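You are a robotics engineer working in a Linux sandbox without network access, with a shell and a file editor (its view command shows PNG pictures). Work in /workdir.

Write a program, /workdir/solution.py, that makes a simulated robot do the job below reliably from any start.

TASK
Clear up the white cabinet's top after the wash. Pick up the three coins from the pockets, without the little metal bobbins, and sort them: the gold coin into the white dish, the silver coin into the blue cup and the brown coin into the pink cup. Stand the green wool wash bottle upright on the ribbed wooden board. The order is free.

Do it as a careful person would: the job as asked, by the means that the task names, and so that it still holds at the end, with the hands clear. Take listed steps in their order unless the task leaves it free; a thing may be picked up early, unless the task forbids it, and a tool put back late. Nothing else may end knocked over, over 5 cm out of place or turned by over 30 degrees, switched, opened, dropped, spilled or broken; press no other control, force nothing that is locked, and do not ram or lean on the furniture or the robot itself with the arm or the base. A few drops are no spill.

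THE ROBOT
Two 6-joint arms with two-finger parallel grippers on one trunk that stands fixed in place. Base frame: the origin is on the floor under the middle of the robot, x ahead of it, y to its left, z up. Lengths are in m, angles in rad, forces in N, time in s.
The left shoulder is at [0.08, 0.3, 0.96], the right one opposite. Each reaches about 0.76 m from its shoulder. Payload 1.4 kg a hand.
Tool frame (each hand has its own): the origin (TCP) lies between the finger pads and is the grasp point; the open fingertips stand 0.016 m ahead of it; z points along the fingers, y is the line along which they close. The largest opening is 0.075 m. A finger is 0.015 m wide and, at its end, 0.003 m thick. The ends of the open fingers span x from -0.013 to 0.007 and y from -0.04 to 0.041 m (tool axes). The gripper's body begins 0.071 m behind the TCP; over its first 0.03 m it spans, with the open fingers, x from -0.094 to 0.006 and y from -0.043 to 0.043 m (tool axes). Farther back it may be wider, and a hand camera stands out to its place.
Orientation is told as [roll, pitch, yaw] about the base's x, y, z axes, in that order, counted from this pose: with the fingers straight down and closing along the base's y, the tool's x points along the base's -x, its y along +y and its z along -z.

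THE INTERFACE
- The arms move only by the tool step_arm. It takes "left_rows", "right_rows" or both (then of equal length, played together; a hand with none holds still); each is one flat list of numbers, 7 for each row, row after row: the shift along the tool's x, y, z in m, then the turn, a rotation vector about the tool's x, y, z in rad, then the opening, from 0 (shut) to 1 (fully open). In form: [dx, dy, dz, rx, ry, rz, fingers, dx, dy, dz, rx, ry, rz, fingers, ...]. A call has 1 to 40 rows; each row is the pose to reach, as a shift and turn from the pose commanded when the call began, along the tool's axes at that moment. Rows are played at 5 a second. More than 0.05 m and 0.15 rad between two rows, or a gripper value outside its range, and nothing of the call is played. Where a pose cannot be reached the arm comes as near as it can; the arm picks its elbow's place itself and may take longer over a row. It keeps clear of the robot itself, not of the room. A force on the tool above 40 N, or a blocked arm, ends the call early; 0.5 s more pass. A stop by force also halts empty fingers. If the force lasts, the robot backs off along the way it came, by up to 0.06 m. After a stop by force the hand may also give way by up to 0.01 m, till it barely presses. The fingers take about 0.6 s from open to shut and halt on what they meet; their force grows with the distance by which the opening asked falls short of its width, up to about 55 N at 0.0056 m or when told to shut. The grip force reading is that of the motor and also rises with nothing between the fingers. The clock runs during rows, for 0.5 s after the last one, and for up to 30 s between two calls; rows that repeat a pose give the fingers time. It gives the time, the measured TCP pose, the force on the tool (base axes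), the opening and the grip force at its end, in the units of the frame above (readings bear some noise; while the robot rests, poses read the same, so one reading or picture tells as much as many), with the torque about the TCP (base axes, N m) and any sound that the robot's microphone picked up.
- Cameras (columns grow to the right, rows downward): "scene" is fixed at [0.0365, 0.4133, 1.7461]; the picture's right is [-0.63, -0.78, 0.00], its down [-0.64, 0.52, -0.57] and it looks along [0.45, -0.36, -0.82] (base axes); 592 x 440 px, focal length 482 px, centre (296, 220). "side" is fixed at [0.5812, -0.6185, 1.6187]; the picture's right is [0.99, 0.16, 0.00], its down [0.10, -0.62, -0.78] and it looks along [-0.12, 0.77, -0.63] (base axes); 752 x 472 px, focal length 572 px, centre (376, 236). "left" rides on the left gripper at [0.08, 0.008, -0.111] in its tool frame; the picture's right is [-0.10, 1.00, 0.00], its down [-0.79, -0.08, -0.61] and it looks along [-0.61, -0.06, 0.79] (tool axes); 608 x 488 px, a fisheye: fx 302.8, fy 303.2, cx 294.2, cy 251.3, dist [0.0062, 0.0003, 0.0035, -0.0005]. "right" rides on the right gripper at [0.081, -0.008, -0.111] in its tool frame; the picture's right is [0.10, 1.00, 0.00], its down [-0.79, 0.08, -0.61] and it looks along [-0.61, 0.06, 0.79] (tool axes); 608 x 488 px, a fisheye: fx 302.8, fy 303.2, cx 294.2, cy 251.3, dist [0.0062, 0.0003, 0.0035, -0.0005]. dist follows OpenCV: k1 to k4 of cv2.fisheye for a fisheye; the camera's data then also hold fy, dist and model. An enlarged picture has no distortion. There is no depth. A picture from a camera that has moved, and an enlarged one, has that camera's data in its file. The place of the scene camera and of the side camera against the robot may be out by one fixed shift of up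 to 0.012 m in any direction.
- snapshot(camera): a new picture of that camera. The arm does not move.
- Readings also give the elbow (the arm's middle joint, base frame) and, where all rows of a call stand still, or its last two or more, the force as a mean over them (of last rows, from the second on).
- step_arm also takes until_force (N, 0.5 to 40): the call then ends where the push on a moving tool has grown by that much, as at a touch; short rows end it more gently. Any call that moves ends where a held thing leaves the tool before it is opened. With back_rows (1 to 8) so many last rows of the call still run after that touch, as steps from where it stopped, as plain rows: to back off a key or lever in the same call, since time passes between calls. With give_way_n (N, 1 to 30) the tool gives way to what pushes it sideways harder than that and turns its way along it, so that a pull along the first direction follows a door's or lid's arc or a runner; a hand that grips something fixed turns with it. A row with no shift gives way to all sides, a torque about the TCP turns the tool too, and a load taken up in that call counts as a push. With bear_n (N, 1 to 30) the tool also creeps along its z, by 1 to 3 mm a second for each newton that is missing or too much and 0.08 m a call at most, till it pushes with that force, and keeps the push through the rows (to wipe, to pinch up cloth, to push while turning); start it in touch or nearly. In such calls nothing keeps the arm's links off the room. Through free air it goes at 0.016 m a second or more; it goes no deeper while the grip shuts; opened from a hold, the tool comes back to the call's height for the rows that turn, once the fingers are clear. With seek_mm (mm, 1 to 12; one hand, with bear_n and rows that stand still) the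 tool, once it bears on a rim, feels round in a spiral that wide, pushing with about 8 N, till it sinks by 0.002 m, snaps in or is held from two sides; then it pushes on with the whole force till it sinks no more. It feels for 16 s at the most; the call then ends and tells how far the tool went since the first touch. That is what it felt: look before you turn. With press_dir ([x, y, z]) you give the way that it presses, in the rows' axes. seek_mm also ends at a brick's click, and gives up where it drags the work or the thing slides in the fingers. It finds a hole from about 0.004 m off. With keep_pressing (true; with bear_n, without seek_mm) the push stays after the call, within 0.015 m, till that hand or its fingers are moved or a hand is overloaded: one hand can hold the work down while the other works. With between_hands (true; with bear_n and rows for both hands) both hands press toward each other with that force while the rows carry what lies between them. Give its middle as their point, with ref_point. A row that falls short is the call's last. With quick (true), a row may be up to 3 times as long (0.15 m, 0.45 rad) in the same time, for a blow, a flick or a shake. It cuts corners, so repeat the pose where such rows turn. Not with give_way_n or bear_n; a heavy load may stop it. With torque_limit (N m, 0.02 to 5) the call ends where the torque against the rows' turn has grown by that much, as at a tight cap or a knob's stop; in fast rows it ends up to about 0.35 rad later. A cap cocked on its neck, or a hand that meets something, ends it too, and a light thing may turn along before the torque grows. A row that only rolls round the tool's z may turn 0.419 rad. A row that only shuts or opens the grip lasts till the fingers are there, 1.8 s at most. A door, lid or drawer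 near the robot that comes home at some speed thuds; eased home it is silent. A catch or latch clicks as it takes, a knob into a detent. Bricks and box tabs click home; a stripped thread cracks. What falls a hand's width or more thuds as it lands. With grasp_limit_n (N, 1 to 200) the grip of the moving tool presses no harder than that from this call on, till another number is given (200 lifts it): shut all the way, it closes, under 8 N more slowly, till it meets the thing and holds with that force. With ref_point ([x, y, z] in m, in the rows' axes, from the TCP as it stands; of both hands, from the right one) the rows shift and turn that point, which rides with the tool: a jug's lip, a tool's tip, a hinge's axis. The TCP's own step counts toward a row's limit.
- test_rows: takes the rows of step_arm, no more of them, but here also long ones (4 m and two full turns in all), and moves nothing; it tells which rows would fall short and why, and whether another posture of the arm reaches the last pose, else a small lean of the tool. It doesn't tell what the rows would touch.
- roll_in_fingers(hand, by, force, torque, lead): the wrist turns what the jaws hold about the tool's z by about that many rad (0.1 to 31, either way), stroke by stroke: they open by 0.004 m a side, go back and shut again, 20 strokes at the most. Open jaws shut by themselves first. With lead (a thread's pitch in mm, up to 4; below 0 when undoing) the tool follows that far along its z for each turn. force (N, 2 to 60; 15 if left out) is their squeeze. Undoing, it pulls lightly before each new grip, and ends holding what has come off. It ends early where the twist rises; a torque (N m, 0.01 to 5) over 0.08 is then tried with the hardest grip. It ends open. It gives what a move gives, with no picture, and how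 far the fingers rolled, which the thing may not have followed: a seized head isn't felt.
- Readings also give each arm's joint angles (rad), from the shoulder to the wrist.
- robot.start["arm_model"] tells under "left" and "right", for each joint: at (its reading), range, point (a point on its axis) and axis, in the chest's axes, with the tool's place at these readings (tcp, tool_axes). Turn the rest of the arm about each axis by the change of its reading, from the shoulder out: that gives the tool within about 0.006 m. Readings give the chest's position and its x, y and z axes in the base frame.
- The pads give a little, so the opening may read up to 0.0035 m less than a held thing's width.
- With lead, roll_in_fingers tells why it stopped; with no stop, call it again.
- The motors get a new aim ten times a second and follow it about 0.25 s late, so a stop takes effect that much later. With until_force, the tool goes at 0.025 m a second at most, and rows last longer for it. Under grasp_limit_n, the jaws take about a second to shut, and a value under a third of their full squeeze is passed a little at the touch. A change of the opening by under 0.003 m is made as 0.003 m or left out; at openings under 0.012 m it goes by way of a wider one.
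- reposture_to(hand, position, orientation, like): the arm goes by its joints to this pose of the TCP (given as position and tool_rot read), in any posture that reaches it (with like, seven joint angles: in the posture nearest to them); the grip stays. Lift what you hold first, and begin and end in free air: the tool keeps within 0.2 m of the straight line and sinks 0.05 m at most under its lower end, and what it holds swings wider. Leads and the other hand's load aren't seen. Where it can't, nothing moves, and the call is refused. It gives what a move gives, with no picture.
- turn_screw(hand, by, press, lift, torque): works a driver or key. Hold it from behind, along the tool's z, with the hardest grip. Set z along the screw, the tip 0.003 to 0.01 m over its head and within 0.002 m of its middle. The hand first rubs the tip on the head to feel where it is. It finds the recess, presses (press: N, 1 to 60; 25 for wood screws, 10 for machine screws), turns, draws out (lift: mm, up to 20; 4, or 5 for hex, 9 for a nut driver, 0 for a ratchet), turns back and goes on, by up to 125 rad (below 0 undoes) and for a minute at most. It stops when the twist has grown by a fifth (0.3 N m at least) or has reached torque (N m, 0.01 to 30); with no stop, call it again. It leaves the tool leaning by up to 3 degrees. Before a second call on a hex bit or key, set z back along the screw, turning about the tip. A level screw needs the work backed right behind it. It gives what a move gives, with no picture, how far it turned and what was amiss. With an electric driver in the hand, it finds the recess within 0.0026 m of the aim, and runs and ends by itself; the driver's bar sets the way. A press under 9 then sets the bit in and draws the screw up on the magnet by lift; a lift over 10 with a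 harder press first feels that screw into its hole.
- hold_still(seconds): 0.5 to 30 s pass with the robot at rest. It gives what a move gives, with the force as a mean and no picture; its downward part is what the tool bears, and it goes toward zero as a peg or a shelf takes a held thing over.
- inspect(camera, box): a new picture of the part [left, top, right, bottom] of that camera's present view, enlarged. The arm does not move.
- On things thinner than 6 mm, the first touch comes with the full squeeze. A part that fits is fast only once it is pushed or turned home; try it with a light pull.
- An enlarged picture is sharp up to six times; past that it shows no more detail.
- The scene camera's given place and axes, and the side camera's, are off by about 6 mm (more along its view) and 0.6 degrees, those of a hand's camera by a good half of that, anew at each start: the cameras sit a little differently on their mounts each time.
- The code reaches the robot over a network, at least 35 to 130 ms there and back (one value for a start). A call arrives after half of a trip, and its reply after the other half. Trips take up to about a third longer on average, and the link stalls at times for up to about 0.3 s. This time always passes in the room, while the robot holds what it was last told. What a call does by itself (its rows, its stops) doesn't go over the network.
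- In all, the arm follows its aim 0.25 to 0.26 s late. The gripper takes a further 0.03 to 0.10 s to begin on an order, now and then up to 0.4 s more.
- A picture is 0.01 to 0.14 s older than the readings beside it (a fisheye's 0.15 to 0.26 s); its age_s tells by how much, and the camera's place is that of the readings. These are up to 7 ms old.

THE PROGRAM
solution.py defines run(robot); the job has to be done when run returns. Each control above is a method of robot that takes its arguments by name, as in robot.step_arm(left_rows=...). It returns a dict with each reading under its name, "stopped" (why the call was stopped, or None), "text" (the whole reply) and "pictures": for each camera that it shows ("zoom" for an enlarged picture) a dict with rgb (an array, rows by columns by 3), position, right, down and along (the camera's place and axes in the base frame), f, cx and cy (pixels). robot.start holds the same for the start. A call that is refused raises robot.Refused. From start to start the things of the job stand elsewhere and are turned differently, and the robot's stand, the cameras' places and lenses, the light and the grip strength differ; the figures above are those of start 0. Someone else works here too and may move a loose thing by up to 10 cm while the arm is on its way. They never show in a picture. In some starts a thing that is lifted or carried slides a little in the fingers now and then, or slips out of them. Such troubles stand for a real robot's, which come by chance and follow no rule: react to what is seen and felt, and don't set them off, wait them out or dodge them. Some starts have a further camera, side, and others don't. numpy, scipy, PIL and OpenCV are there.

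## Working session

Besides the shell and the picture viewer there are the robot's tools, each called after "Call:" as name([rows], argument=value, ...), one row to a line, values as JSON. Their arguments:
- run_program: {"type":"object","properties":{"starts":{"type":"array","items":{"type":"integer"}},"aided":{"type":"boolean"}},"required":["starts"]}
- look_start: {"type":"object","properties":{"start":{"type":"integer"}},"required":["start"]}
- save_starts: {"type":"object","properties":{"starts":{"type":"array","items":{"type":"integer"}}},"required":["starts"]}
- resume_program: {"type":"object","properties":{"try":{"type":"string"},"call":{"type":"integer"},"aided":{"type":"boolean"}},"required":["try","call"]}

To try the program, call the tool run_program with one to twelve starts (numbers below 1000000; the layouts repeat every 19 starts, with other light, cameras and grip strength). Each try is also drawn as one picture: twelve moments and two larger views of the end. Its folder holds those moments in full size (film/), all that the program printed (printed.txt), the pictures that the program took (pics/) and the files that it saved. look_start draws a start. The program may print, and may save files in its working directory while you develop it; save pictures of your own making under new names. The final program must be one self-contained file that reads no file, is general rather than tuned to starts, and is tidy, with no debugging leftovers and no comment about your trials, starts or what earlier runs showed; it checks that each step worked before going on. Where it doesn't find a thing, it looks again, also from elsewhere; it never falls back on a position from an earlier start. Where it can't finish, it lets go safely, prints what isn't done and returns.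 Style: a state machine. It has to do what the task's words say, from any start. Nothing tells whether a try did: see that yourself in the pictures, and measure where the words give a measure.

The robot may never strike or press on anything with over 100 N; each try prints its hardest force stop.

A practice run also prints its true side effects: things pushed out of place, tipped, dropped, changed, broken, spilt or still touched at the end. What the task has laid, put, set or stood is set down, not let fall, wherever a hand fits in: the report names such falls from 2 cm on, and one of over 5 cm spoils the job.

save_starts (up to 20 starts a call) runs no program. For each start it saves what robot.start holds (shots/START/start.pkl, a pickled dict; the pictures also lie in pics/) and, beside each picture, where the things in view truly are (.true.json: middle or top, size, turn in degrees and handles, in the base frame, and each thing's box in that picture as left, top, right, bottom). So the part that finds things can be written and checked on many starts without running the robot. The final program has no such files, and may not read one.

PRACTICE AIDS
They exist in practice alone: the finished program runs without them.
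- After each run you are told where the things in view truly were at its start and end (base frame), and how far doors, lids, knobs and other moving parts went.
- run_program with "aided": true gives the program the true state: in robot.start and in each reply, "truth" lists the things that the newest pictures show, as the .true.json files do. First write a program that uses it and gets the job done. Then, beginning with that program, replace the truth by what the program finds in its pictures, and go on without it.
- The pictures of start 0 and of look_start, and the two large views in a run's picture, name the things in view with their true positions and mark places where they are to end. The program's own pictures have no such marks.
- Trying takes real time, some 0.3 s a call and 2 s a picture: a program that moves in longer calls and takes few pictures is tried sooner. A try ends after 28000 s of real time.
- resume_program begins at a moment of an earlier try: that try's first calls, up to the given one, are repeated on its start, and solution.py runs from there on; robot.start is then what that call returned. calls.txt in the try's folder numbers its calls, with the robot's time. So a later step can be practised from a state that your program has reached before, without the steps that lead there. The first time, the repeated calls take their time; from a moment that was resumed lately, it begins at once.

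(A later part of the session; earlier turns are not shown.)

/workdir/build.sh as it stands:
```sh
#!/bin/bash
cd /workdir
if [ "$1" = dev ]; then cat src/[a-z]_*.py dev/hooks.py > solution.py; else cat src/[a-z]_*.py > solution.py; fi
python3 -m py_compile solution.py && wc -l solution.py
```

Call:
resume_program(try="037_start124", call=142, aided=true)

```text
start 124: the program ran to its end; ended at 257 s after 9 calls; force stops 0; side effects: none; picture: runs/038_start124/film.png
truly, at the start (base frame, m): coin middle [0.561, -0.15, 0.883], turned -90.0 degrees; trinket dish middle [0.776, -0.088, 0.882], turned 117.0 degrees; coin middle [0.541, -0.07, 0.883], turned -90.0 degrees; dosing cup middle [0.618, -0.042, 0.901], turned 9.0 degrees; coin middle [0.541, 0.01, 0.883], turned -90.0 degrees; dosing cup middle [0.641, 0.06, 0.901], turned -90.0 degrees; wool wash bottle middle [0.762, 0.178, 0.993], turned 6.0 degrees; stain board middle [0.481, 0.154, 0.879], turned 35.0 degrees; steel bobbin middle [0.561, -0.15, 0.876], turned -90.0 degrees; steel bobbin middle [0.541, -0.07, 0.876], turned -90.0 degrees; bobbin middle [0.541, 0.01, 0.876], turned -90.0 degrees; bleach jug middle [0.57, 0.419, 1.053], turned -90.0 degrees; vinegar bottle middle [0.406, 0.099, 0.575], turned -88.0 degrees; vinegar bottle middle [0.491, 0.099, 0.575], turned -88.0 degrees; floor cleaner bottle middle [0.402, -0.003, 0.58], turned -93.0 degrees; washer cancel button middle [0.28, 0.664, 0.75], slid to -0.0 (shut 0.0, open 0.004)
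truly, at the end (base frame, m): coin middle [0.775, -0.084, 0.879], turned 156.0 degrees; trinket dish middle [0.776, -0.087, 0.882], turned 117.0 degrees; coin middle [0.62, -0.039, 0.875], turned -120.0 degrees; dosing cup middle [0.618, -0.042, 0.901], turned 9.0 degrees; coin middle [0.635, 0.062, 0.875], turned -65.0 degrees; dosing cup middle [0.641, 0.06, 0.901], turned -90.0 degrees; wool wash bottle middle [0.478, 0.155, 1.011], turned 21.0 degrees; stain board middle [0.481, 0.154, 0.879], turned 34.0 degrees; bobbin middle [0.541, 0.01, 0.876], turned -90.0 degrees; steel bobbin middle [0.541, -0.07, 0.876], turned -90.0 degrees; steel bobbin middle [0.561, -0.15, 0.876], turned -90.0 degrees; wool wash bottle cap middle [0.482, 0.157, 1.146], turned 21.0 degrees; washer wall switch middle [0.935, 0.261, 1.108], turned to 7.0 degrees (shut -7.0, open 7.0); bleach jug middle [0.57, 0.419, 1.053], turned -90.0 degrees
truly, parts that move: washer cancel button slides from 0 (shut) to 4 (open) mm: -0 at the start, -0 to -0 on the way, -0 at the end; hot tap turns from 0 (shut) to 120 (open) degrees: 0 at the start, 0 to 0 on the way, 0 at the end; washer wall switch turns from -7 (shut) to 7 (open) degrees: 7 at the start, 7 to 7 on the way, 7 at the end
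{'blue cup': [0.62, -0.034, 0.87, 0.0], 'dish': [0.78, -0.074, 0.87, 0.0], 'pink cup': [0.643, 0.067, 0.87, 0.0], 'jug': [0.593, 0.494, 0.87, 7.854], 'bottle': [0.48, 0.163, 0.87, 0.393]}
cost 4.2 left
coin [0.775, -0.084, 0.879]
coin [0.62, -0.039, 0.875]
dosing cup [0.618, -0.042, 0.901]
coin [0.635, 0.062, 0.875]
dosing cup [0.641, 0.06, 0.901]
```

Call:
resume_program(try="037_start126", call=145, aided=true)

```text
start 126: the program ran to its end; ended at 246 s after 8 calls; force stops 0; side effects: none; picture: runs/039_start126/film.png
truly, at the start (base frame, m): coin middle [0.532, -0.15, 0.883], turned -90.0 degrees; trinket dish middle [0.761, -0.171, 0.882], turned -135.0 degrees; coin middle [0.512, -0.07, 0.883], turned -90.0 degrees; dosing cup middle [0.592, -0.142, 0.901], turned -85.0 degrees; coin middle [0.512, 0.01, 0.883], turned -90.0 degrees; dosing cup middle [0.576, 0.048, 0.901], turned 81.0 degrees; wool wash bottle middle [0.718, 0.151, 0.993], turned -19.0 degrees; stain board middle [0.476, 0.204, 0.879], turned -93.0 degrees; steel bobbin middle [0.532, -0.15, 0.876], turned -90.0 degrees; steel bobbin middle [0.512, -0.07, 0.876], turned -90.0 degrees; bobbin middle [0.512, 0.01, 0.876], turned -90.0 degrees; bleach jug middle [0.62, 0.419, 1.053], turned -90.0 degrees; washer cancel button middle [0.33, 0.664, 0.75], slid to -0.0 (shut 0.0, open 0.004); butane regulator middle [0.587, 0.345, 0.609], turned to 0.0 degrees (shut 90.0, open 0.0); vinegar bottle middle [0.456, 0.099, 0.575], turned -88.0 degrees; washer start button middle [0.33, 0.712, 0.75], slid to -0.0 (shut 0.0, open 0.004)
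truly, at the end (base frame, m): coin middle [0.759, -0.188, 0.879], turned -40.0 degrees; trinket dish middle [0.761, -0.171, 0.882], turned -135.0 degrees; dosing cup middle [0.592, -0.142, 0.901], turned -85.0 degrees; coin middle [0.577, 0.05, 0.875], turned -81.0 degrees; dosing cup middle [0.576, 0.048, 0.901], turned 81.0 degrees; wool wash bottle middle [0.473, 0.205, 1.011], turned 2.0 degrees; stain board middle [0.476, 0.204, 0.879], turned -93.0 degrees; bobbin middle [0.512, 0.01, 0.876], turned -90.0 degrees; steel bobbin middle [0.512, -0.07, 0.876], turned -90.0 degrees; steel bobbin middle [0.532, -0.149, 0.876], turned -90.0 degrees; wool wash bottle cap middle [0.477, 0.205, 1.146], turned 2.0 degrees; floor cleaner bottle middle [0.544, -0.004, 0.58], turned -88.0 degrees; floor cleaner bottle middle [0.452, -0.003, 0.58], turned -93.0 degrees; vinegar bottle middle [0.541, 0.099, 0.575], turned -88.0 degrees; vinegar bottle middle [0.456, 0.099, 0.575], turned -88.0 degrees; limescale remover bottle middle [0.533, -0.097, 0.555], turned -91.0 degrees
truly, parts that move: washer cancel button slides from 0 (shut) to 4 (open) mm: -0 at the start, -0 to -0 on the way, -0 at the end; butane regulator turns from 90 (shut) to 0 (open) degrees: 0 at the start, 0 to 0 on the way, 0 at the end; washer start button slides from 0 (shut) to 4 (open) mm: -0 at the start, -0 to -0 on the way, -0 at the end; hot tap turns from 0 (shut) to 120 (open) degrees: 0 at the start, 0 to 0 on the way, 0 at the end; washer wall switch turns from -7 (shut) to 7 (open) degrees: 7 at the start, 7 to 7 on the way, 7 at the end
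{'bottle': [0.473, 0.195, 0.87, -0.025], 'jug': [0.666, 0.482, 0.87, 4.662], 'blue cup': [0.601, -0.147, 0.87, 0.0], 'pink cup': [0.578, 0.05, 0.87, 0.0], 'dish': [0.772, -0.174, 0.87, 0.0]}
cost 2.5 left
coin [0.759, -0.188, 0.879]
dosing cup [0.592, -0.142, 0.901]
coin [0.577, 0.05, 0.875]
dosing cup [0.576, 0.048, 0.901]
```

Call:
resume_program(try="037_start127", call=141, aided=true)

```text
start 127: the program ran to its end; ended at 258 s after 8 calls; force stops 0; side effects: none; picture: runs/040_start127/film.png
truly, at the start (base frame, m): coin middle [0.545, -0.1, 0.883], turned -90.0 degrees; trinket dish middle [0.758, -0.084, 0.882], turned -2.0 degrees; coin middle [0.525, -0.02, 0.883], turned -90.0 degrees; dosing cup middle [0.648, -0.123, 0.901], turned 83.0 degrees; coin middle [0.525, 0.06, 0.883], turned -90.0 degrees; dosing cup middle [0.609, 0.106, 0.901], turned 171.0 degrees; wool wash bottle middle [0.797, 0.06, 0.993], turned -171.0 degrees; stain board middle [0.616, 0.25, 0.879], turned 161.0 degrees; steel bobbin middle [0.545, -0.1, 0.876], turned -90.0 degrees; bobbin middle [0.525, 0.06, 0.876], turned -90.0 degrees; steel bobbin middle [0.525, -0.02, 0.876], turned -90.0 degrees; bleach jug middle [0.67, 0.469, 1.053], turned -90.0 degrees; vinegar bottle middle [0.506, 0.149, 0.575], turned -88.0 degrees; vinegar bottle middle [0.591, 0.149, 0.575], turned -88.0 degrees; floor cleaner bottle middle [0.502, 0.047, 0.58], turned -93.0 degrees; washer cancel button middle [0.38, 0.714, 0.75], slid to -0.0 (shut 0.0, open 0.004)
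truly, at the end (base frame, m): coin middle [0.778, -0.089, 0.879], turned 35.0 degrees; trinket dish middle [0.758, -0.084, 0.882], turned -2.0 degrees; dosing cup middle [0.648, -0.123, 0.901], turned 83.0 degrees; coin middle [0.607, 0.112, 0.875], turned -87.0 degrees; dosing cup middle [0.609, 0.106, 0.901], turned 171.0 degrees; wool wash bottle middle [0.624, 0.253, 1.011], turned -161.0 degrees; stain board middle [0.616, 0.25, 0.879], turned 161.0 degrees; bobbin middle [0.525, 0.06, 0.876], turned -90.0 degrees; steel bobbin middle [0.525, -0.02, 0.876], turned -90.0 degrees; steel bobbin middle [0.545, -0.1, 0.876], turned -90.0 degrees; wool wash bottle cap middle [0.62, 0.251, 1.146], turned -161.0 degrees; bleach jug middle [0.67, 0.469, 1.053], turned -90.0 degrees; floor cleaner bottle middle [0.594, 0.046, 0.58], turned -88.0 degrees
truly, parts that move: washer cancel button slides from 0 (shut) to 4 (open) mm: -0 at the start, -0 to -0 on the way, -0 at the end; hot tap turns from 0 (shut) to 120 (open) degrees: 0 at the start, 0 to 0 on the way, 0 at the end; washer wall switch turns from -7 (shut) to 7 (open) degrees: 7 at the start, 7 to 7 on the way, 7 at the end
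{'blue cup': [0.649, -0.119, 0.87, 0.0], 'pink cup': [0.609, 0.112, 0.87, 0.0], 'dish': [0.762, -0.076, 0.87, 0.0], 'jug': [0.674, 0.475, 0.87, 1.585], 'board': [0.614, 0.254, 0.87, 2.799], 'bottle': [0.628, 0.256, 0.888, 3.434]}
cost 2.6 left
coin [0.778, -0.089, 0.879]
dosing cup [0.648, -0.123, 0.901]
coin [0.607, 0.112, 0.875]
dosing cup [0.609, 0.106, 0.901]
```

Call:
resume_program(try="037_start2130", call=144, aided=true)

```text
start 2130: the program ran to its end; ended at 255 s after 8 calls; force stops 0; side effects: none; picture: runs/041_start2130/film.png
truly, at the start (base frame, m): coin middle [0.523, -0.1, 0.883], turned -90.0 degrees; trinket dish middle [0.626, -0.121, 0.882], turned -101.0 degrees; coin middle [0.503, -0.02, 0.883], turned -90.0 degrees; dosing cup middle [0.703, -0.003, 0.901], turned -22.0 degrees; coin middle [0.503, 0.06, 0.883], turned -90.0 degrees; dosing cup middle [0.603, 0.11, 0.901], turned -90.0 degrees; wool wash bottle middle [0.76, 0.239, 0.993], turned 140.0 degrees; stain board middle [0.588, 0.243, 0.879], turned -103.0 degrees; steel bobbin middle [0.523, -0.1, 0.876], turned -90.0 degrees; bobbin middle [0.503, 0.06, 0.876], turned -90.0 degrees; steel bobbin middle [0.503, -0.02, 0.876], turned -90.0 degrees; bleach jug middle [0.72, 0.469, 1.053], turned -90.0 degrees; butane regulator middle [0.687, 0.395, 0.609], turned to 0.0 degrees (shut 90.0, open 0.0); wool wash bottle cap middle [0.757, 0.242, 1.128], turned 140.0 degrees; vinegar bottle middle [0.641, 0.149, 0.575], turned -88.0 degrees; washer cancel button middle [0.43, 0.714, 0.75], slid to -0.0 (shut 0.0, open 0.004)
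truly, at the end (base frame, m): coin middle [0.623, -0.123, 0.879], turned -64.0 degrees; trinket dish middle [0.626, -0.121, 0.882], turned -101.0 degrees; dosing cup middle [0.704, -0.003, 0.901], turned -22.0 degrees; coin middle [0.597, 0.109, 0.875], turned -61.0 degrees; dosing cup middle [0.603, 0.11, 0.901], turned -90.0 degrees; wool wash bottle middle [0.599, 0.232, 1.011], turned 145.0 degrees; stain board middle [0.588, 0.243, 0.879], turned -103.0 degrees; bobbin middle [0.503, 0.06, 0.876], turned -90.0 degrees; steel bobbin middle [0.503, -0.02, 0.876], turned -90.0 degrees; steel bobbin middle [0.523, -0.1, 0.876], turned -90.0 degrees; wool wash bottle cap middle [0.596, 0.235, 1.146], turned 145.0 degrees; floor cleaner bottle middle [0.644, 0.046, 0.58], turned -88.0 degrees; bleach jug middle [0.72, 0.469, 1.053], turned -90.0 degrees; vinegar bottle middle [0.641, 0.149, 0.575], turned -88.0 degrees
truly, parts that move: butane regulator turns from 90 (shut) to 0 (open) degrees: 0 at the start, 0 to 0 on the way, 0 at the end; washer cancel button slides from 0 (shut) to 4 (open) mm: -0 at the start, -0 to -0 on the way, -0 at the end; washer wall switch turns from -7 (shut) to 7 (open) degrees: 7 at the start, 7 to 7 on the way, 7 at the end
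{'bottle': [0.592, 0.22, 0.87, 2.824], 'board': [0.58, 0.236, 0.87, 1.356], 'pink cup': [0.598, 0.103, 0.87, 0.0], 'dish': [0.616, -0.138, 0.87, 0.0], 'blue cup': [0.696, -0.013, 0.87, 0.0], 'jug': [0.714, 0.461, 0.87, 4.662]}
cost 2.6 left
coin [0.623, -0.123, 0.879]
dosing cup [0.704, -0.003, 0.901]
coin [0.597, 0.109, 0.875]
dosing cup [0.603, 0.11, 0.901]
```

Call:
resume_program(try="037_start3131", call=141, aided=true)

```text
start 3131: the program ran to its end; ended at 248 s after 8 calls; force stops 0; side effects: none; picture: runs/042_start3131/film.png
truly, at the start (base frame, m): coin middle [0.46, 0.047, 0.883], turned -90.0 degrees; trinket dish middle [0.646, -0.011, 0.882], turned -110.0 degrees; coin middle [0.44, 0.127, 0.883], turned -90.0 degrees; dosing cup middle [0.655, 0.188, 0.901], turned 5.0 degrees; coin middle [0.44, 0.207, 0.883], turned -90.0 degrees; dosing cup middle [0.54, 0.257, 0.901], turned -90.0 degrees; wool wash bottle middle [0.786, 0.202, 0.993], turned -57.0 degrees; stain board middle [0.474, 0.439, 0.879], turned -10.0 degrees; bobbin middle [0.44, 0.207, 0.876], turned -90.0 degrees; steel bobbin middle [0.44, 0.127, 0.876], turned -90.0 degrees; steel bobbin middle [0.46, 0.047, 0.876], turned -90.0 degrees; bleach jug middle [0.62, 0.469, 1.053], turned -90.0 degrees; vinegar bottle middle [0.456, 0.149, 0.575], turned -88.0 degrees; butane regulator middle [0.587, 0.395, 0.609], turned to 0.0 degrees (shut 90.0, open 0.0); washer cancel button middle [0.33, 0.714, 0.75], slid to -0.0 (shut 0.0, open 0.004); vinegar bottle middle [0.541, 0.149, 0.575], turned -88.0 degrees
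truly, at the end (base frame, m): coin middle [0.649, -0.01, 0.879], turned -124.0 degrees; trinket dish middle [0.646, -0.011, 0.882], turned -110.0 degrees; coin middle [0.653, 0.184, 0.875], turned -99.0 degrees; dosing cup middle [0.655, 0.188, 0.901], turned 5.0 degrees; coin middle [0.543, 0.258, 0.875], turned -68.0 degrees; dosing cup middle [0.54, 0.257, 0.901], turned -90.0 degrees; wool wash bottle middle [0.474, 0.429, 1.011], turned -59.0 degrees; stain board middle [0.474, 0.439, 0.879], turned -10.0 degrees; bobbin middle [0.44, 0.207, 0.876], turned -90.0 degrees; steel bobbin middle [0.44, 0.127, 0.876], turned -90.0 degrees; steel bobbin middle [0.46, 0.047, 0.876], turned -90.0 degrees; bleach jug middle [0.62, 0.469, 1.053], turned -90.0 degrees; wool wash bottle cap middle [0.477, 0.425, 1.146], turned -59.0 degrees; bleach jug cap middle [0.62, 0.47, 1.227], turned -90.0 degrees; vinegar bottle middle [0.541, 0.149, 0.575], turned -88.0 degrees; washer wall switch middle [0.985, 0.311, 1.108], turned to 7.0 degrees (shut -7.0, open 7.0)
truly, parts that move: butane regulator turns from 90 (shut) to 0 (open) degrees: 0 at the start, 0 to 0 on the way, 0 at the end; washer cancel button slides from 0 (shut) to 4 (open) mm: -0 at the start, -0 to -0 on the way, -0 at the end; washer wall switch turns from -7 (shut) to 7 (open) degrees: 7 at the start, 7 to 7 on the way, 7 at the end
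{'pink cup': [0.556, 0.244, 0.87, 0.0], 'dish': [0.66, -0.02, 0.87, 0.0], 'bottle': [0.493, 0.444, 0.87, 5.148], 'jug': [0.628, 0.454, 0.87, 4.612], 'blue cup': [0.656, 0.177, 0.87, 0.0], 'board': [0.492, 0.403, 0.87, 1.396]}
cost 1.6 left
coin [0.649, -0.01, 0.879]
coin [0.653, 0.184, 0.875]
dosing cup [0.655, 0.188, 0.901]
coin [0.543, 0.258, 0.875]
dosing cup [0.54, 0.257, 0.901]
```

Call:
resume_program(try="037_start4132", call=141, aided=true)

```text
start 4132: the program ran to its end; ended at 252 s after 8 calls; force stops 0; side effects: none; picture: runs/043_start4132/film.png
truly, at the start (base frame, m): coin middle [0.515, -0.15, 0.883], turned -90.0 degrees; trinket dish middle [0.679, -0.177, 0.882], turned 85.0 degrees; coin middle [0.495, -0.07, 0.883], turned -90.0 degrees; dosing cup middle [0.585, -0.04, 0.901], turned 69.0 degrees; coin middle [0.495, 0.01, 0.883], turned -90.0 degrees; dosing cup middle [0.646, 0.146, 0.901], turned -33.0 degrees; wool wash bottle middle [0.797, 0.167, 0.993], turned 122.0 degrees; stain board middle [0.411, 0.169, 0.879], turned 32.0 degrees; steel bobbin middle [0.515, -0.15, 0.876], turned -90.0 degrees; steel bobbin middle [0.495, -0.07, 0.876], turned -90.0 degrees; bleach jug middle [0.57, 0.419, 1.053], turned -90.0 degrees; bobbin middle [0.495, 0.01, 0.876], turned -90.0 degrees; washer cancel button middle [0.28, 0.664, 0.75], slid to -0.0 (shut 0.0, open 0.004); vinegar bottle middle [0.406, 0.099, 0.575], turned -88.0 degrees; limescale remover bottle middle [0.398, -0.096, 0.555], turned -94.0 degrees; washer start button middle [0.28, 0.712, 0.75], slid to -0.0 (shut 0.0, open 0.004)
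truly, at the end (base frame, m): coin middle [0.676, -0.172, 0.879], turned -83.0 degrees; trinket dish middle [0.679, -0.177, 0.882], turned 85.0 degrees; coin middle [0.579, -0.039, 0.875], turned -110.0 degrees; dosing cup middle [0.585, -0.04, 0.901], turned 69.0 degrees; coin middle [0.636, 0.143, 0.875], turned 56.0 degrees; dosing cup middle [0.643, 0.146, 0.901], turned -31.0 degrees; wool wash bottle middle [0.414, 0.165, 1.011], turned 135.0 degrees; stain board middle [0.411, 0.169, 0.879], turned 32.0 degrees; wool wash bottle cap middle [0.411, 0.168, 1.146], turned 135.0 degrees; bleach jug middle [0.57, 0.419, 1.053], turned -90.0 degrees; bobbin middle [0.495, 0.01, 0.876], turned -90.0 degrees; washer wall switch middle [0.935, 0.261, 1.108], turned to 7.0 degrees (shut -7.0, open 7.0); bleach jug cap middle [0.57, 0.42, 1.227], turned -90.0 degrees; steel bobbin middle [0.495, -0.07, 0.876], turned -90.0 degrees; steel bobbin middle [0.515, -0.15, 0.876], turned -90.0 degrees
truly, parts that move: washer cancel button slides from 0 (shut) to 4 (open) mm: -0 at the start, -0 to -0 on the way, -0 at the end; washer start button slides from 0 (shut) to 4 (open) mm: -0 at the start, -0 to -0 on the way, -0 at the end; hot tap turns from 0 (shut) to 120 (open) degrees: 0 at the start, 0 to 0 on the way, 0 at the end; washer wall switch turns from -7 (shut) to 7 (open) degrees: 7 at the start, 7 to 7 on the way, 7 at the end
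{'pink cup': [0.651, 0.137, 0.87, 0.0], 'blue cup': [0.592, -0.048, 0.87, 0.0], 'board': [0.42, 0.161, 0.87, 0.568], 'bottle': [0.421, 0.151, 0.888, 2.431], 'dish': [0.676, -0.182, 0.87, 0.0], 'jug': [0.579, 0.41, 0.87, 4.737]}
cost 6.6 left
coin [0.676, -0.172, 0.879]
coin [0.579, -0.039, 0.875]
dosing cup [0.585, -0.04, 0.901]
coin [0.636, 0.143, 0.875]
dosing cup [0.643, 0.146, 0.901]
```

```bash
cd /workdir && ./build.sh && cmp solution.py solution_v1.py && echo restored && ls runs/037_start126 && sed -n 40,116p src/a_geom.py && cat src/c_see.py
```

```text
1469 solution.py
restored
calls.txt
film
film.png
pics
printed.txt
solution.py
    return np.concatenate([place, Rotation.from_matrix(axes @ FINGERS_DOWN).as_euler("ZXY") * [1, 1, -1]], -1)


def shifted(pose, by):
    return pose + np.concatenate([by, np.zeros_like(by)], -1)


def length(vectors):
    return np.linalg.norm(vectors, axis=-1)


def dot(a, b):
    return (a * b).sum(-1)


def toward(heading, rise=0.0):
    """Unit vectors with this heading and this angle above the level."""
    return np.stack([np.cos(heading) * np.cos(rise), np.sin(heading) * np.cos(rise), np.sin(rise) + 0 * heading], -1)


def circle(count):
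    return toward(np.arange(count) * 2 * np.pi / count)


# ---------------------------------------------------------------------------------- kinematics

UPPER_ARM, FOREARM, ELBOW_OFFSET, WRIST = 0.264, 0.25224, 0.2402, 0.074
WRIST_TO_TCP = np.array([0.044, 0.0, 0.1663])
JOINT_MIN = np.array([-1.6, -1.42, ELBOW_OFFSET + 0.2, -1.44, -1.35, -1.96])  # some way short of the stops
JOINT_MAX = np.array([1.6, 1.95, 2.9, 1.44, 1.35, 1.96])
STIFFNESS = np.array([80.0, 80.0, 80.0, 10.0, 10.0, 10.0])  # N m / rad
FRICTION = np.array([3.0, 2.0, 0.0, 4.5, 3.5, 3.5]) / 1000  # rad by which a joint lags
FRICTION_BY_LEVER = 0.023  # and rad more for each m of its lever


def forward(base, q):
    """The tool's place and axes, and the links' points, for joint angles q (..., 6)."""
    q = np.moveaxis(q, -1, 0)[..., None]
    out = np.cos(q[0]) * [1, 0, 0] + np.sin(q[0]) * [0, 1, 0]
    side = np.cross(UP, out)

    def leaning(angle):
        return out * np.sin(angle) + UP * np.cos(angle)

    shoulder = base + 0.02 * out
    elbow = shoulder + UPPER_ARM * leaning(q[1])
    forearm_end = elbow + FOREARM * leaning(q[1] + q[2] - ELBOW_OFFSET)
    ahead = leaning(q[1] + q[2] + q[3])
    above = np.cross(ahead, side)
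    wrist = forearm_end + WRIST * ahead
    across = side * np.cos(q[4]) - ahead * np.sin(q[4])
    axes = np.stack([across * np.sin(q[5]) - above * np.cos(q[5]),
                     across * np.cos(q[5]) + above * np.sin(q[5]),
                     ahead * np.cos(q[4]) + side * np.sin(q[4])], -1)
    links = [a + (b - a) * t for a, b in ((shoulder, elbow), (elbow, forearm_end)) for t in (0.25, 0.5, 0.75, 1)]
    return wrist + axes @ WRIST_TO_TCP, axes, np.stack(links + [wrist + 0.05 * above], -2)


def inverse(base, place, axes):
    """Joint angles (elbow up) for tool poses; the farther out of reach, the more the elbow is overstretched."""
    wrist = place - axes @ WRIST_TO_TCP - base
    q1 = np.arctan2(wrist[..., 1], wrist[..., 0])
    out = np.stack([np.cos(q1), np.sin(q1), 0 * q1], -1)
    side = np.cross(UP, out)
    x, z = axes[..., 0], axes[..., 2]
    pitch, q5 = np.arctan2(z[..., 2], dot(z, out)), np.arcsin(np.clip(dot(z, side), -1, 1))
    ahead = out * np.cos(pitch)[..., None] + UP * np.sin(pitch)[..., None]
    across = side * np.cos(q5)[..., None] - ahead * np.sin(q5)[..., None]
    q6 = np.arctan2(dot(x, across), -dot(x, np.cross(ahead, side)))
    reach, rise = dot(wrist, out) - 0.02 - WRIST * np.cos(pitch), wrist[..., 2] - WRIST * np.sin(pitch)
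    cosine = (reach**2 + rise**2 - UPPER_ARM**2 - FOREARM**2) / (2 * UPPER_ARM * FOREARM)
    bend = np.arccos(np.clip(cosine, -1, 1)) - np.maximum(cosine - 1, 0)
    q2 = np.arctan2(reach, rise) - np.arctan2(FOREARM * np.sin(bend), UPPER_ARM + FOREARM * np.cos(bend))
    q3 = bend + ELBOW_OFFSET
    return np.stack([q1, q2, q3, np.pi / 2 - pitch - q2 - q3, q5, q6], -1)


# ---------------------------------------------------------------------------------- perception

COLOURS = {  # hue from, hue to, saturation from, saturation to
    "jug": [(42, 66, 0.5, 1.0), (-3, 16, 0.6, 1.0)],
    "bottle": [(90, 165, 0.17, 0.7)],
    "board": [(27, 40, 0.3, 0.68)],
    "blue cup": [(205, 229, 0.35, 1.0)],
    "pink cup": [(-40, -6, 0.2, 0.75)],
}
DOUBT = {"jug": 0.005, "bottle": 0.004, "board": 0.002}  # how far a sighting may be off
TOP_LOW, TOP_HIGH = np.array([0.32, -0.44]), np.array([0.92, 0.62])  # where things are looked for
CLEAR_SPECK = 0.45  # from this score on, a speck is taken for a real thing
CLEAR_RING = {"gold": 0.19, "brown": 0.19, "silver": 0.3, None: np.inf}  # and a ring with such a rim for a coin


class View:
    """A picture and its camera. The camera's mount carries the error of its stated place."""

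    def __init__(self, picture, mount):
        self.picture, self.mount, self.stated = picture, mount, mount.stated(picture)
        rgb = picture["rgb"].astype(np.float32) / 255
        sample = rgb[::4, ::4].reshape(-1, 3)
        grey = sample[(sample.max(1) > 0.3) & (sample.max(1) < 0.97) & (sample.min(1) > 0.72 * sample.max(1))]
        white = np.median(grey / grey.mean(1, keepdims=True), 0) * np.median(grey) if len(grey) > 50 else 0.6
        self.rgb = rgb / white
        hue, self.saturation, self.value = cv2.split(cv2.cvtColor(self.rgb, cv2.COLOR_RGB2HSV))
        self.hue = (hue + 60) % 360 - 60
        self.plain = (self.saturation < 0.2) & (self.value > 0.55)
        self.masks = {}
        self.align()

    def align(self):
        self.place, self.axes = self.mount.stand(self.stated, self.mount.error)

    def pixels(self, points):
        lens, ray = self.picture, (points - self.place) @ self.axes.T
        if lens.get("model") == "fisheye":
            off = np.hypot(ray[..., 0], ray[..., 1]) + 1e-9
            angle = np.arctan2(off, ray[..., 2])
            scale = angle * np.polyval([*lens["dist"][::-1], 1], angle**2) / off
        else:
            scale = 1 / np.maximum(ray[..., 2], 1e-3)
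        focal, centre = [lens["f"], lens.get("fy", lens["f"])], [lens["cx"] - 0.5, lens["cy"] - 0.5]
        return ray[..., :2] * scale[..., None] * focal + centre

    def sample(self, image, points, beyond=0.0):
        """The image's values where the points (rows, columns, 3) show."""
        return cv2.remap(image, self.pixels(points).astype(np.float32), None, cv2.INTER_LINEAR,
                         borderMode=cv2.BORDER_CONSTANT, borderValue=(beyond,) * 3)

    def mask(self, name):
        """Where the picture has a thing's colour (holes filled), and where it shows plain ground."""
        if name not in self.masks:
            own = np.zeros_like(self.plain)
            for h0, h1, s0, s1 in COLOURS[name]:
                own |= (self.hue >= h0) & (self.hue <= h1) & (self.saturation >= s0) & (self.saturation <= s1)
            own = ndimage.binary_opening(ndimage.binary_fill_holes(ndimage.binary_closing(own & (self.value > 0.12))))
            labels = np.zeros(own.shape, np.uint8)  # a white label on the thing is no ground
            for contour in cv2.findContours(own.astype(np.uint8), cv2.RETR_EXTERNAL, cv2.CHAIN_APPROX_SIMPLE)[0]:
                cv2.fillConvexPoly(labels, cv2.convexHull(contour), 1)
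            self.masks[name] = own, self.plain & (labels == 0)
        return self.masks[name]

    def match(self, name, place):
        """How well a thing's silhouette at this place covers its colour: 1 at best, 0 where hidden."""
        own, ground = self.mask(name)
        rings = self.pixels(SHAPES[name].outline(place))
        low, high = rings.min((0, 1)), rings.max((0, 1))
        pad = 0.4 * (high - low).min()
        low, high = np.maximum(low - pad, 0).astype(int), np.minimum(high + pad, own.shape[::-1]).astype(int)
        if (high - low).min() < 3:
            return 0.0
        inside = np.zeros((high - low)[::-1], np.uint8)
        for slab in zip(rings, rings[1:]):
            cv2.fillConvexPoly(inside, cv2.convexHull(((np.vstack(slab) - low) * 16).astype(np.int32)), 1, shift=4)
        area = cv2.contourArea(cv2.convexHull(rings.reshape(-1, 2).astype(np.float32)))
        window = np.s_[low[1]:high[1], low[0]:high[0]]
        inside = inside.view(bool)
        covered = np.count_nonzero(own[window] & inside)
        missed = np.count_nonzero(own[window]) - covered
        return (covered - np.count_nonzero(ground[window] & inside)) / (area + missed)


def climb(score, start, steps, halvings=3):
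    """Pattern search: the best place near start, and its score."""
    best, top = start, score(start)
    moves = np.diag(steps)[np.flatnonzero(steps)]
    for scale in 0.5**np.arange(halvings + 1):
        for _ in range(20):
            before = top
            for move in np.vstack([moves, -moves]) * scale:
                value = score(best + move)
                if value > top:
                    best, top = best + move, value
            if top == before:
                break
    return best, top


def fit(views, name, place, step=0.008):
    """The place near the given one where a coloured thing matches the views best, and its score."""
    def score(trial):
        return sum(max(view.match(name, trial), -0.2) for view in views)

    if SHAPES[name].round:
        return climb(score, place, [step, step, 0, 0])
    place = max((np.r_[place[:3], place[3] + yaw] for yaw in np.arange(16) * np.pi / 8), key=score)
    return climb(score, place, [step, step, 0, 0.2])


def search(view, name, low=TOP_LOW, high=TOP_HIGH):
    """The best place for a coloured thing in one view, anywhere between two corners."""
    step = 0.4 * SHAPES[name].sections[0, 1:3].min()
    feet = level_grid(low, high, step, TABLE)
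    own = view.mask(name)[0].astype(np.float32)
    body = SHAPES[name].rings[0, ::4] * [0.5, 0.5, 0]
    heights = np.array([0.1, 0.4, 0.7]) * SHAPES[name].height
    cover = np.mean([view.sample(own, feet + point + UP * z) for point in body for z in heights], 0)
    likely = feet[cover > 0.6 * cover.max()]
    places = [np.r_[foot, 0] for foot in likely[::1 + len(likely) // 300]]
    if not places:
        return None, 0.0
    return fit([view], name, max(places, key=lambda place: view.match(name, place)), step)


def level_grid(low, high, step, z):
    x, y = np.meshgrid(*(np.arange(a, b, step) for a, b in zip(low, high)))
    return np.dstack([x, y, np.full_like(x, z)])


def ring_kernel(radius, width, step):
    """Weights that average over a ring, and the doubled angle round it."""
    u, v = np.meshgrid(*[np.arange(-int((radius + 3 * width) / step), int((radius + 3 * width) / step) + 1) * step] * 2)
    ring = np.exp(-((np.hypot(u, v) - radius) / width)**2 / 2)
    return ring / ring.sum(), 2 * np.arctan2(v, u)


def convolve(image, kernel):
    return cv2.filter2D(image, -1, kernel, borderType=cv2.BORDER_CONSTANT)


def dish_map(view, grid):
    """For each point of a level grid, how much of the dish's rim and floor shows round it as a sharp edge."""
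    def blurred(image, width):
        return cv2.GaussianBlur(image.astype(np.float32), (0, 0), width / step)

    step, score = grid[0, 1, 0] - grid[0, 0, 0], 0.0
    shade = cv2.GaussianBlur(np.log(view.value + 0.02), (0, 0), 0.7)
    for height, radius, weight in ((0.024, 0.0545, 1.0), (0.007, 0.031, 0.5)):
        level = grid + UP * height
        white = ndimage.binary_erosion(view.sample(view.plain.astype(np.float32), level) > 0.5, iterations=2)
        down, right = (slope - blurred(slope * white, 0.012) / (blurred(white, 0.012) + 0.001)
                       for slope in np.gradient(blurred(view.sample(shade, level), 0.0012), step))
        energy = white / (right**2 + down**2 + 5.0**2)
        ring, angle = ring_kernel(radius, 0.0025, step)
        score += weight * (convolve((right**2 - down**2) * energy, ring * np.cos(angle))
                           + convolve(2 * right * down * energy, ring * np.sin(angle)))
    return score


def speck_map(view, grid):
    """For each point of a level grid, how clearly a lone dark speck of a coin's size stands there."""
    step, dark, busy = grid[0, 1, 0] - grid[0, 0, 0], [], []
    layers = np.dstack([view.rgb.min(2), view.plain, view.plain])
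    for height in (0.0, 0.007, 0.014):
        flat, plain, _ = cv2.split(view.sample(layers, grid + UP * height))
        ground = cv2.morphologyEx(cv2.blur(flat, (3, 3)), cv2.MORPH_CLOSE, np.ones((int(0.045 / step) | 1,) * 2))
        dark.append(np.clip((1 - flat / (ground + 0.01)) / 0.4, 0, 1))
        busy.append(np.maximum(dark[-1], 1 - plain))
    around = cv2.blur(np.minimum(busy[0], busy[2]), (3, 3))
    ring = np.array([np.roll(around, np.round(way[:2] * 0.021 / step).astype(int), (0, 1)) for way in circle(24)])
    line = np.minimum(ring[:12], ring[12:]).max(0)
    return np.maximum(convolve(dark[1], ring_kernel(0.004, 0.0035, step)[0]) - ring.mean(0) - line, 0)


def gold_in_dish(view, dish):
    """How much gold shows in the dish, in coin faces."""
    step, radius = 0.002, 0.04
    grid = level_grid(dish[:2] - radius, dish[:2] + radius, step, TABLE + VESSEL_FLOOR + COIN_THICKNESS)
    gold = (view.hue > 28) & (view.hue < 62) & (view.saturation > 0.3)
    shown = view.sample(gold.astype(np.float32), grid)[length(grid[..., :2] - dish[:2]) < radius]
    return shown.sum() * step**2 / (np.pi * COIN_RADIUS**2)


def camera_axes(picture):
    return np.array([picture["right"], picture["down"], picture["along"]])


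class Mount:
    """What carries a fixed camera; its error is the turn and shift by which that is off its stated pose."""

    spread = np.r_[[0.007] * 3, [0.006] * 3]

    def __init__(self):
        self.error = np.zeros_like(self.spread)

    def stated(self, picture):
        return np.array(picture["position"]), camera_axes(picture)

    def stand(self, stated, error):
        """The camera's true place and axes (rows)."""
        return stated[0] + error[3:], stated[1] @ turn(error[:3])


def adjust(sightings):
    """Corrects the mounts so that the sightings (view, name, point) of each thing agree; gives the things' x, y."""
    views = list(dict.fromkeys(view for view, _, _ in sightings))
    mounts = list(dict.fromkeys(view.mount for view in views))
    spots = {name: point[:2] for _, name, point in sightings}
    seer, seen = np.array([(views.index(view), list(spots).index(name)) for view, name, _ in sightings]).T
    rays = np.array([view.axes @ (point - view.place) for view, _, point in sightings])
    heights = [point[2] for _, _, point in sightings]
    doubt = np.array([DOUBT.get(name, 0.0015) for _, name, _ in sightings])
    cuts = np.cumsum([len(mount.error) for mount in mounts])

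    def misfit(unknown):
        *errors, xy = np.split(unknown, cuts)
        stands = [view.mount.stand(view.stated, errors[mounts.index(view.mount)]) for view in views]
        places, axes = map(np.array, zip(*stands))
        ray = dot(axes[seer], (np.c_[xy.reshape(-1, 2)[seen], heights] - places[seer])[:, None])
        miss = (ray - rays * (length(ray) / length(rays))[:, None]) / doubt[:, None]
        miss /= (1 + dot(miss, miss)[:, None] / 4)**0.35
        return np.concatenate([miss.ravel(), *(error / mount.spread for error, mount in zip(errors, mounts))])

    start = np.concatenate([*(mount.error for mount in mounts), *spots.values()])
    *errors, xy = np.split(least_squares(misfit, start, x_scale=0.01, ftol=1e-3, max_nfev=30).x, cuts)
    for mount, error in zip(mounts, errors):
        mount.error = error
    for view in views:
        view.align()
    return dict(zip(spots, xy.reshape(-1, 2)))


def edge_contrast(view, image, line, reach):
    """How much brighter the image is just outside a convex outline (points in order) than just inside."""
    corners = view.pixels(line)
    runs = np.diff(corners, axis=0)
    normals = runs[:, ::-1] * [1, -1] / (length(runs)[:, None] + 1e-9)
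    normals *= np.sign(dot(normals, corners[1:] - corners.mean(0)).sum())
    points = corners[:-1] + runs * np.linspace(0.1, 0.9, 5)[:, None, None]
    outside, inside = (cv2.remap(image, (points + normals * side).astype(np.float32), None, cv2.INTER_LINEAR)
                       for side in (reach, -reach))
    return np.mean(outside - inside)


def pinpoint(view, name, guess, bodies):
    """Where a coloured thing's convex bodies (points, from the guess) truly are, and how much of their edge shows."""
    sight = (guess - view.place) / length(guess - view.place)
    across = np.cross(UP, sight) / length(np.cross(UP, sight))
    frame, shift = np.array([sight, across, np.cross(sight, across)]), np.zeros(3)

    def contrast(shift, image, reach):
        total = 0.0
        for points in guess + shift @ frame + bodies:
            order = cv2.convexHull(view.pixels(points).astype(np.float32), returnPoints=False)[:, 0]
            total += edge_contrast(view, image, points[[*order, order[0]]], reach)
        return total / len(bodies)

    foreign = 1 - view.mask(name)[0].astype(np.float32)
    tint = view.value * view.saturation * np.maximum(np.cos(np.radians(view.hue - sum(COLOURS[name][0][:2]) / 2)), 0)
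    for image, reach, steps in ((foreign, 8.0, [0, 0.004, 0.004]), (foreign, 3.0, [0.004, 0.002, 0.002]),
                                (-tint, 1.2, [0.001, 0.0005, 0.0005])):
        image = cv2.GaussianBlur(image, (0, 0), reach)
        shift = climb(lambda trial: contrast(trial, image, reach), shift, steps, 2)[0]
    return guess + shift @ frame, contrast(shift, foreign, 3.0)


def measure_coin(view, guess):
    """The middle of a coin's face, from the size of the ring engraved on it, and the coin's colour; or None."""
    step = 0.0002
    per_mm = 0.001 * view.picture["f"] / length(guess - view.place)
    grey = cv2.GaussianBlur(view.rgb.sum(2), (0, 0), 0.1 * per_mm)
    disc = cv2.getStructuringElement(cv2.MORPH_ELLIPSE, (int(0.5 * per_mm) * 2 + 1,) * 2)
    closed = cv2.morphologyEx(grey, cv2.MORPH_CLOSE, disc)
    lines = cv2.GaussianBlur(np.tanh((1 - grey / (closed + 0.01)) / 0.08), (0, 0), 0.12 * per_mm)
    away = (guess - view.place) * [1, 1, 0]
    away /= length(away)
    frame = np.array([np.cross(UP, away), away])
    ticks = np.arange(-0.045, 0.045, step)
    grid = np.dstack(np.meshgrid(ticks, ticks))
    flat = view.sample(lines, guess + grid @ frame)
    u, v = np.meshgrid(*[np.arange(-70, 71) * step] * 2)
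    trials = []
    for scale, stretch in product(np.arange(0.78, 1.3, 0.025), (0.88, 0.94, 1.0, 1.06, 1.12)):
        off = (np.hypot(u, v / stretch) - COIN_RING * scale) / 0.00025
        ring, flanks = np.exp(-off**2 / 2), np.exp(-off**2 / 18)
        response = cv2.filter2D(flat, -1, ring / ring.sum() - flanks / flanks.sum(), borderType=cv2.BORDER_CONSTANT)
        trials.append((response.max(), *grid.reshape(-1, 2)[response.argmax()], scale, stretch))

    def clarity(trial):
        rings = np.array([-0.0007, 0, 0.0007])[:, None, None] + COIN_RING * trial[2]
        inner, on, outer = view.sample(lines, guess + (trial[:2] + rings * circle(72)[:, :2] * [1, trial[3]]) @ frame)
        return np.mean(np.sqrt(np.maximum(on, 0)) - np.sqrt(np.maximum(inner + outer, 0) / 2))

    finds = []
    while trials and len(finds) < 4:
        best, score = climb(clarity, np.array(max(trials)[1:]), [0.0002, 0.0002, 0.012, 0.02])
        trials = [trial for trial in trials if length(trial[1:3] - best[:2]) > 0.004 and trial != max(trials)]
        centre = view.place + (guess + best[:2] @ frame - view.place) / best[2]
        colour = coin_colour(view, centre)
        finds.append((score - CLEAR_RING[colour] - (abs(centre[2] - TABLE - 0.008) > 0.022), centre, colour))
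    margin, centre, colour = max(finds, key=lambda find: find[0])
    return (centre, colour) if margin > 0 else None


def coin_colour(view, centre):
    """The colour of a coin's rim, which mirrors only the white top; its face may mirror a cup."""
    near = toward(np.arctan2(*(view.place - centre)[1::-1]) + np.linspace(-0.9, 0.9, 25))
    depths = COIN_THICKNESS * np.linspace(0.3, 0.65, 3)[:, None, None]
    rim = view.sample(view.rgb, centre + near * COIN_RADIUS - UP * depths)
    hue, saturation, _ = cv2.cvtColor(np.median(rim, (0, 1), keepdims=True), cv2.COLOR_RGB2HSV)[0, 0]
    return "silver" if saturation < 0.24 else "brown" if 10 < hue < 34 else "gold" if 34 <= hue < 60 else None


def enlarged(robot, camera, view, points, pad):
    """An enlarged picture, by a view's camera, of the points and pad pixels around them."""
    pixels, size = view.pixels(points), view.rgb.shape[1::-1]
    low, high = np.clip(pixels.min(0) - pad, 0, np.array(size) - 24), np.clip(pixels.max(0) + pad, 24, size)
    return View(robot.inspect(camera=camera, box=[int(edge) for edge in (*low, *high)])["pictures"]["zoom"], view.mount)
```

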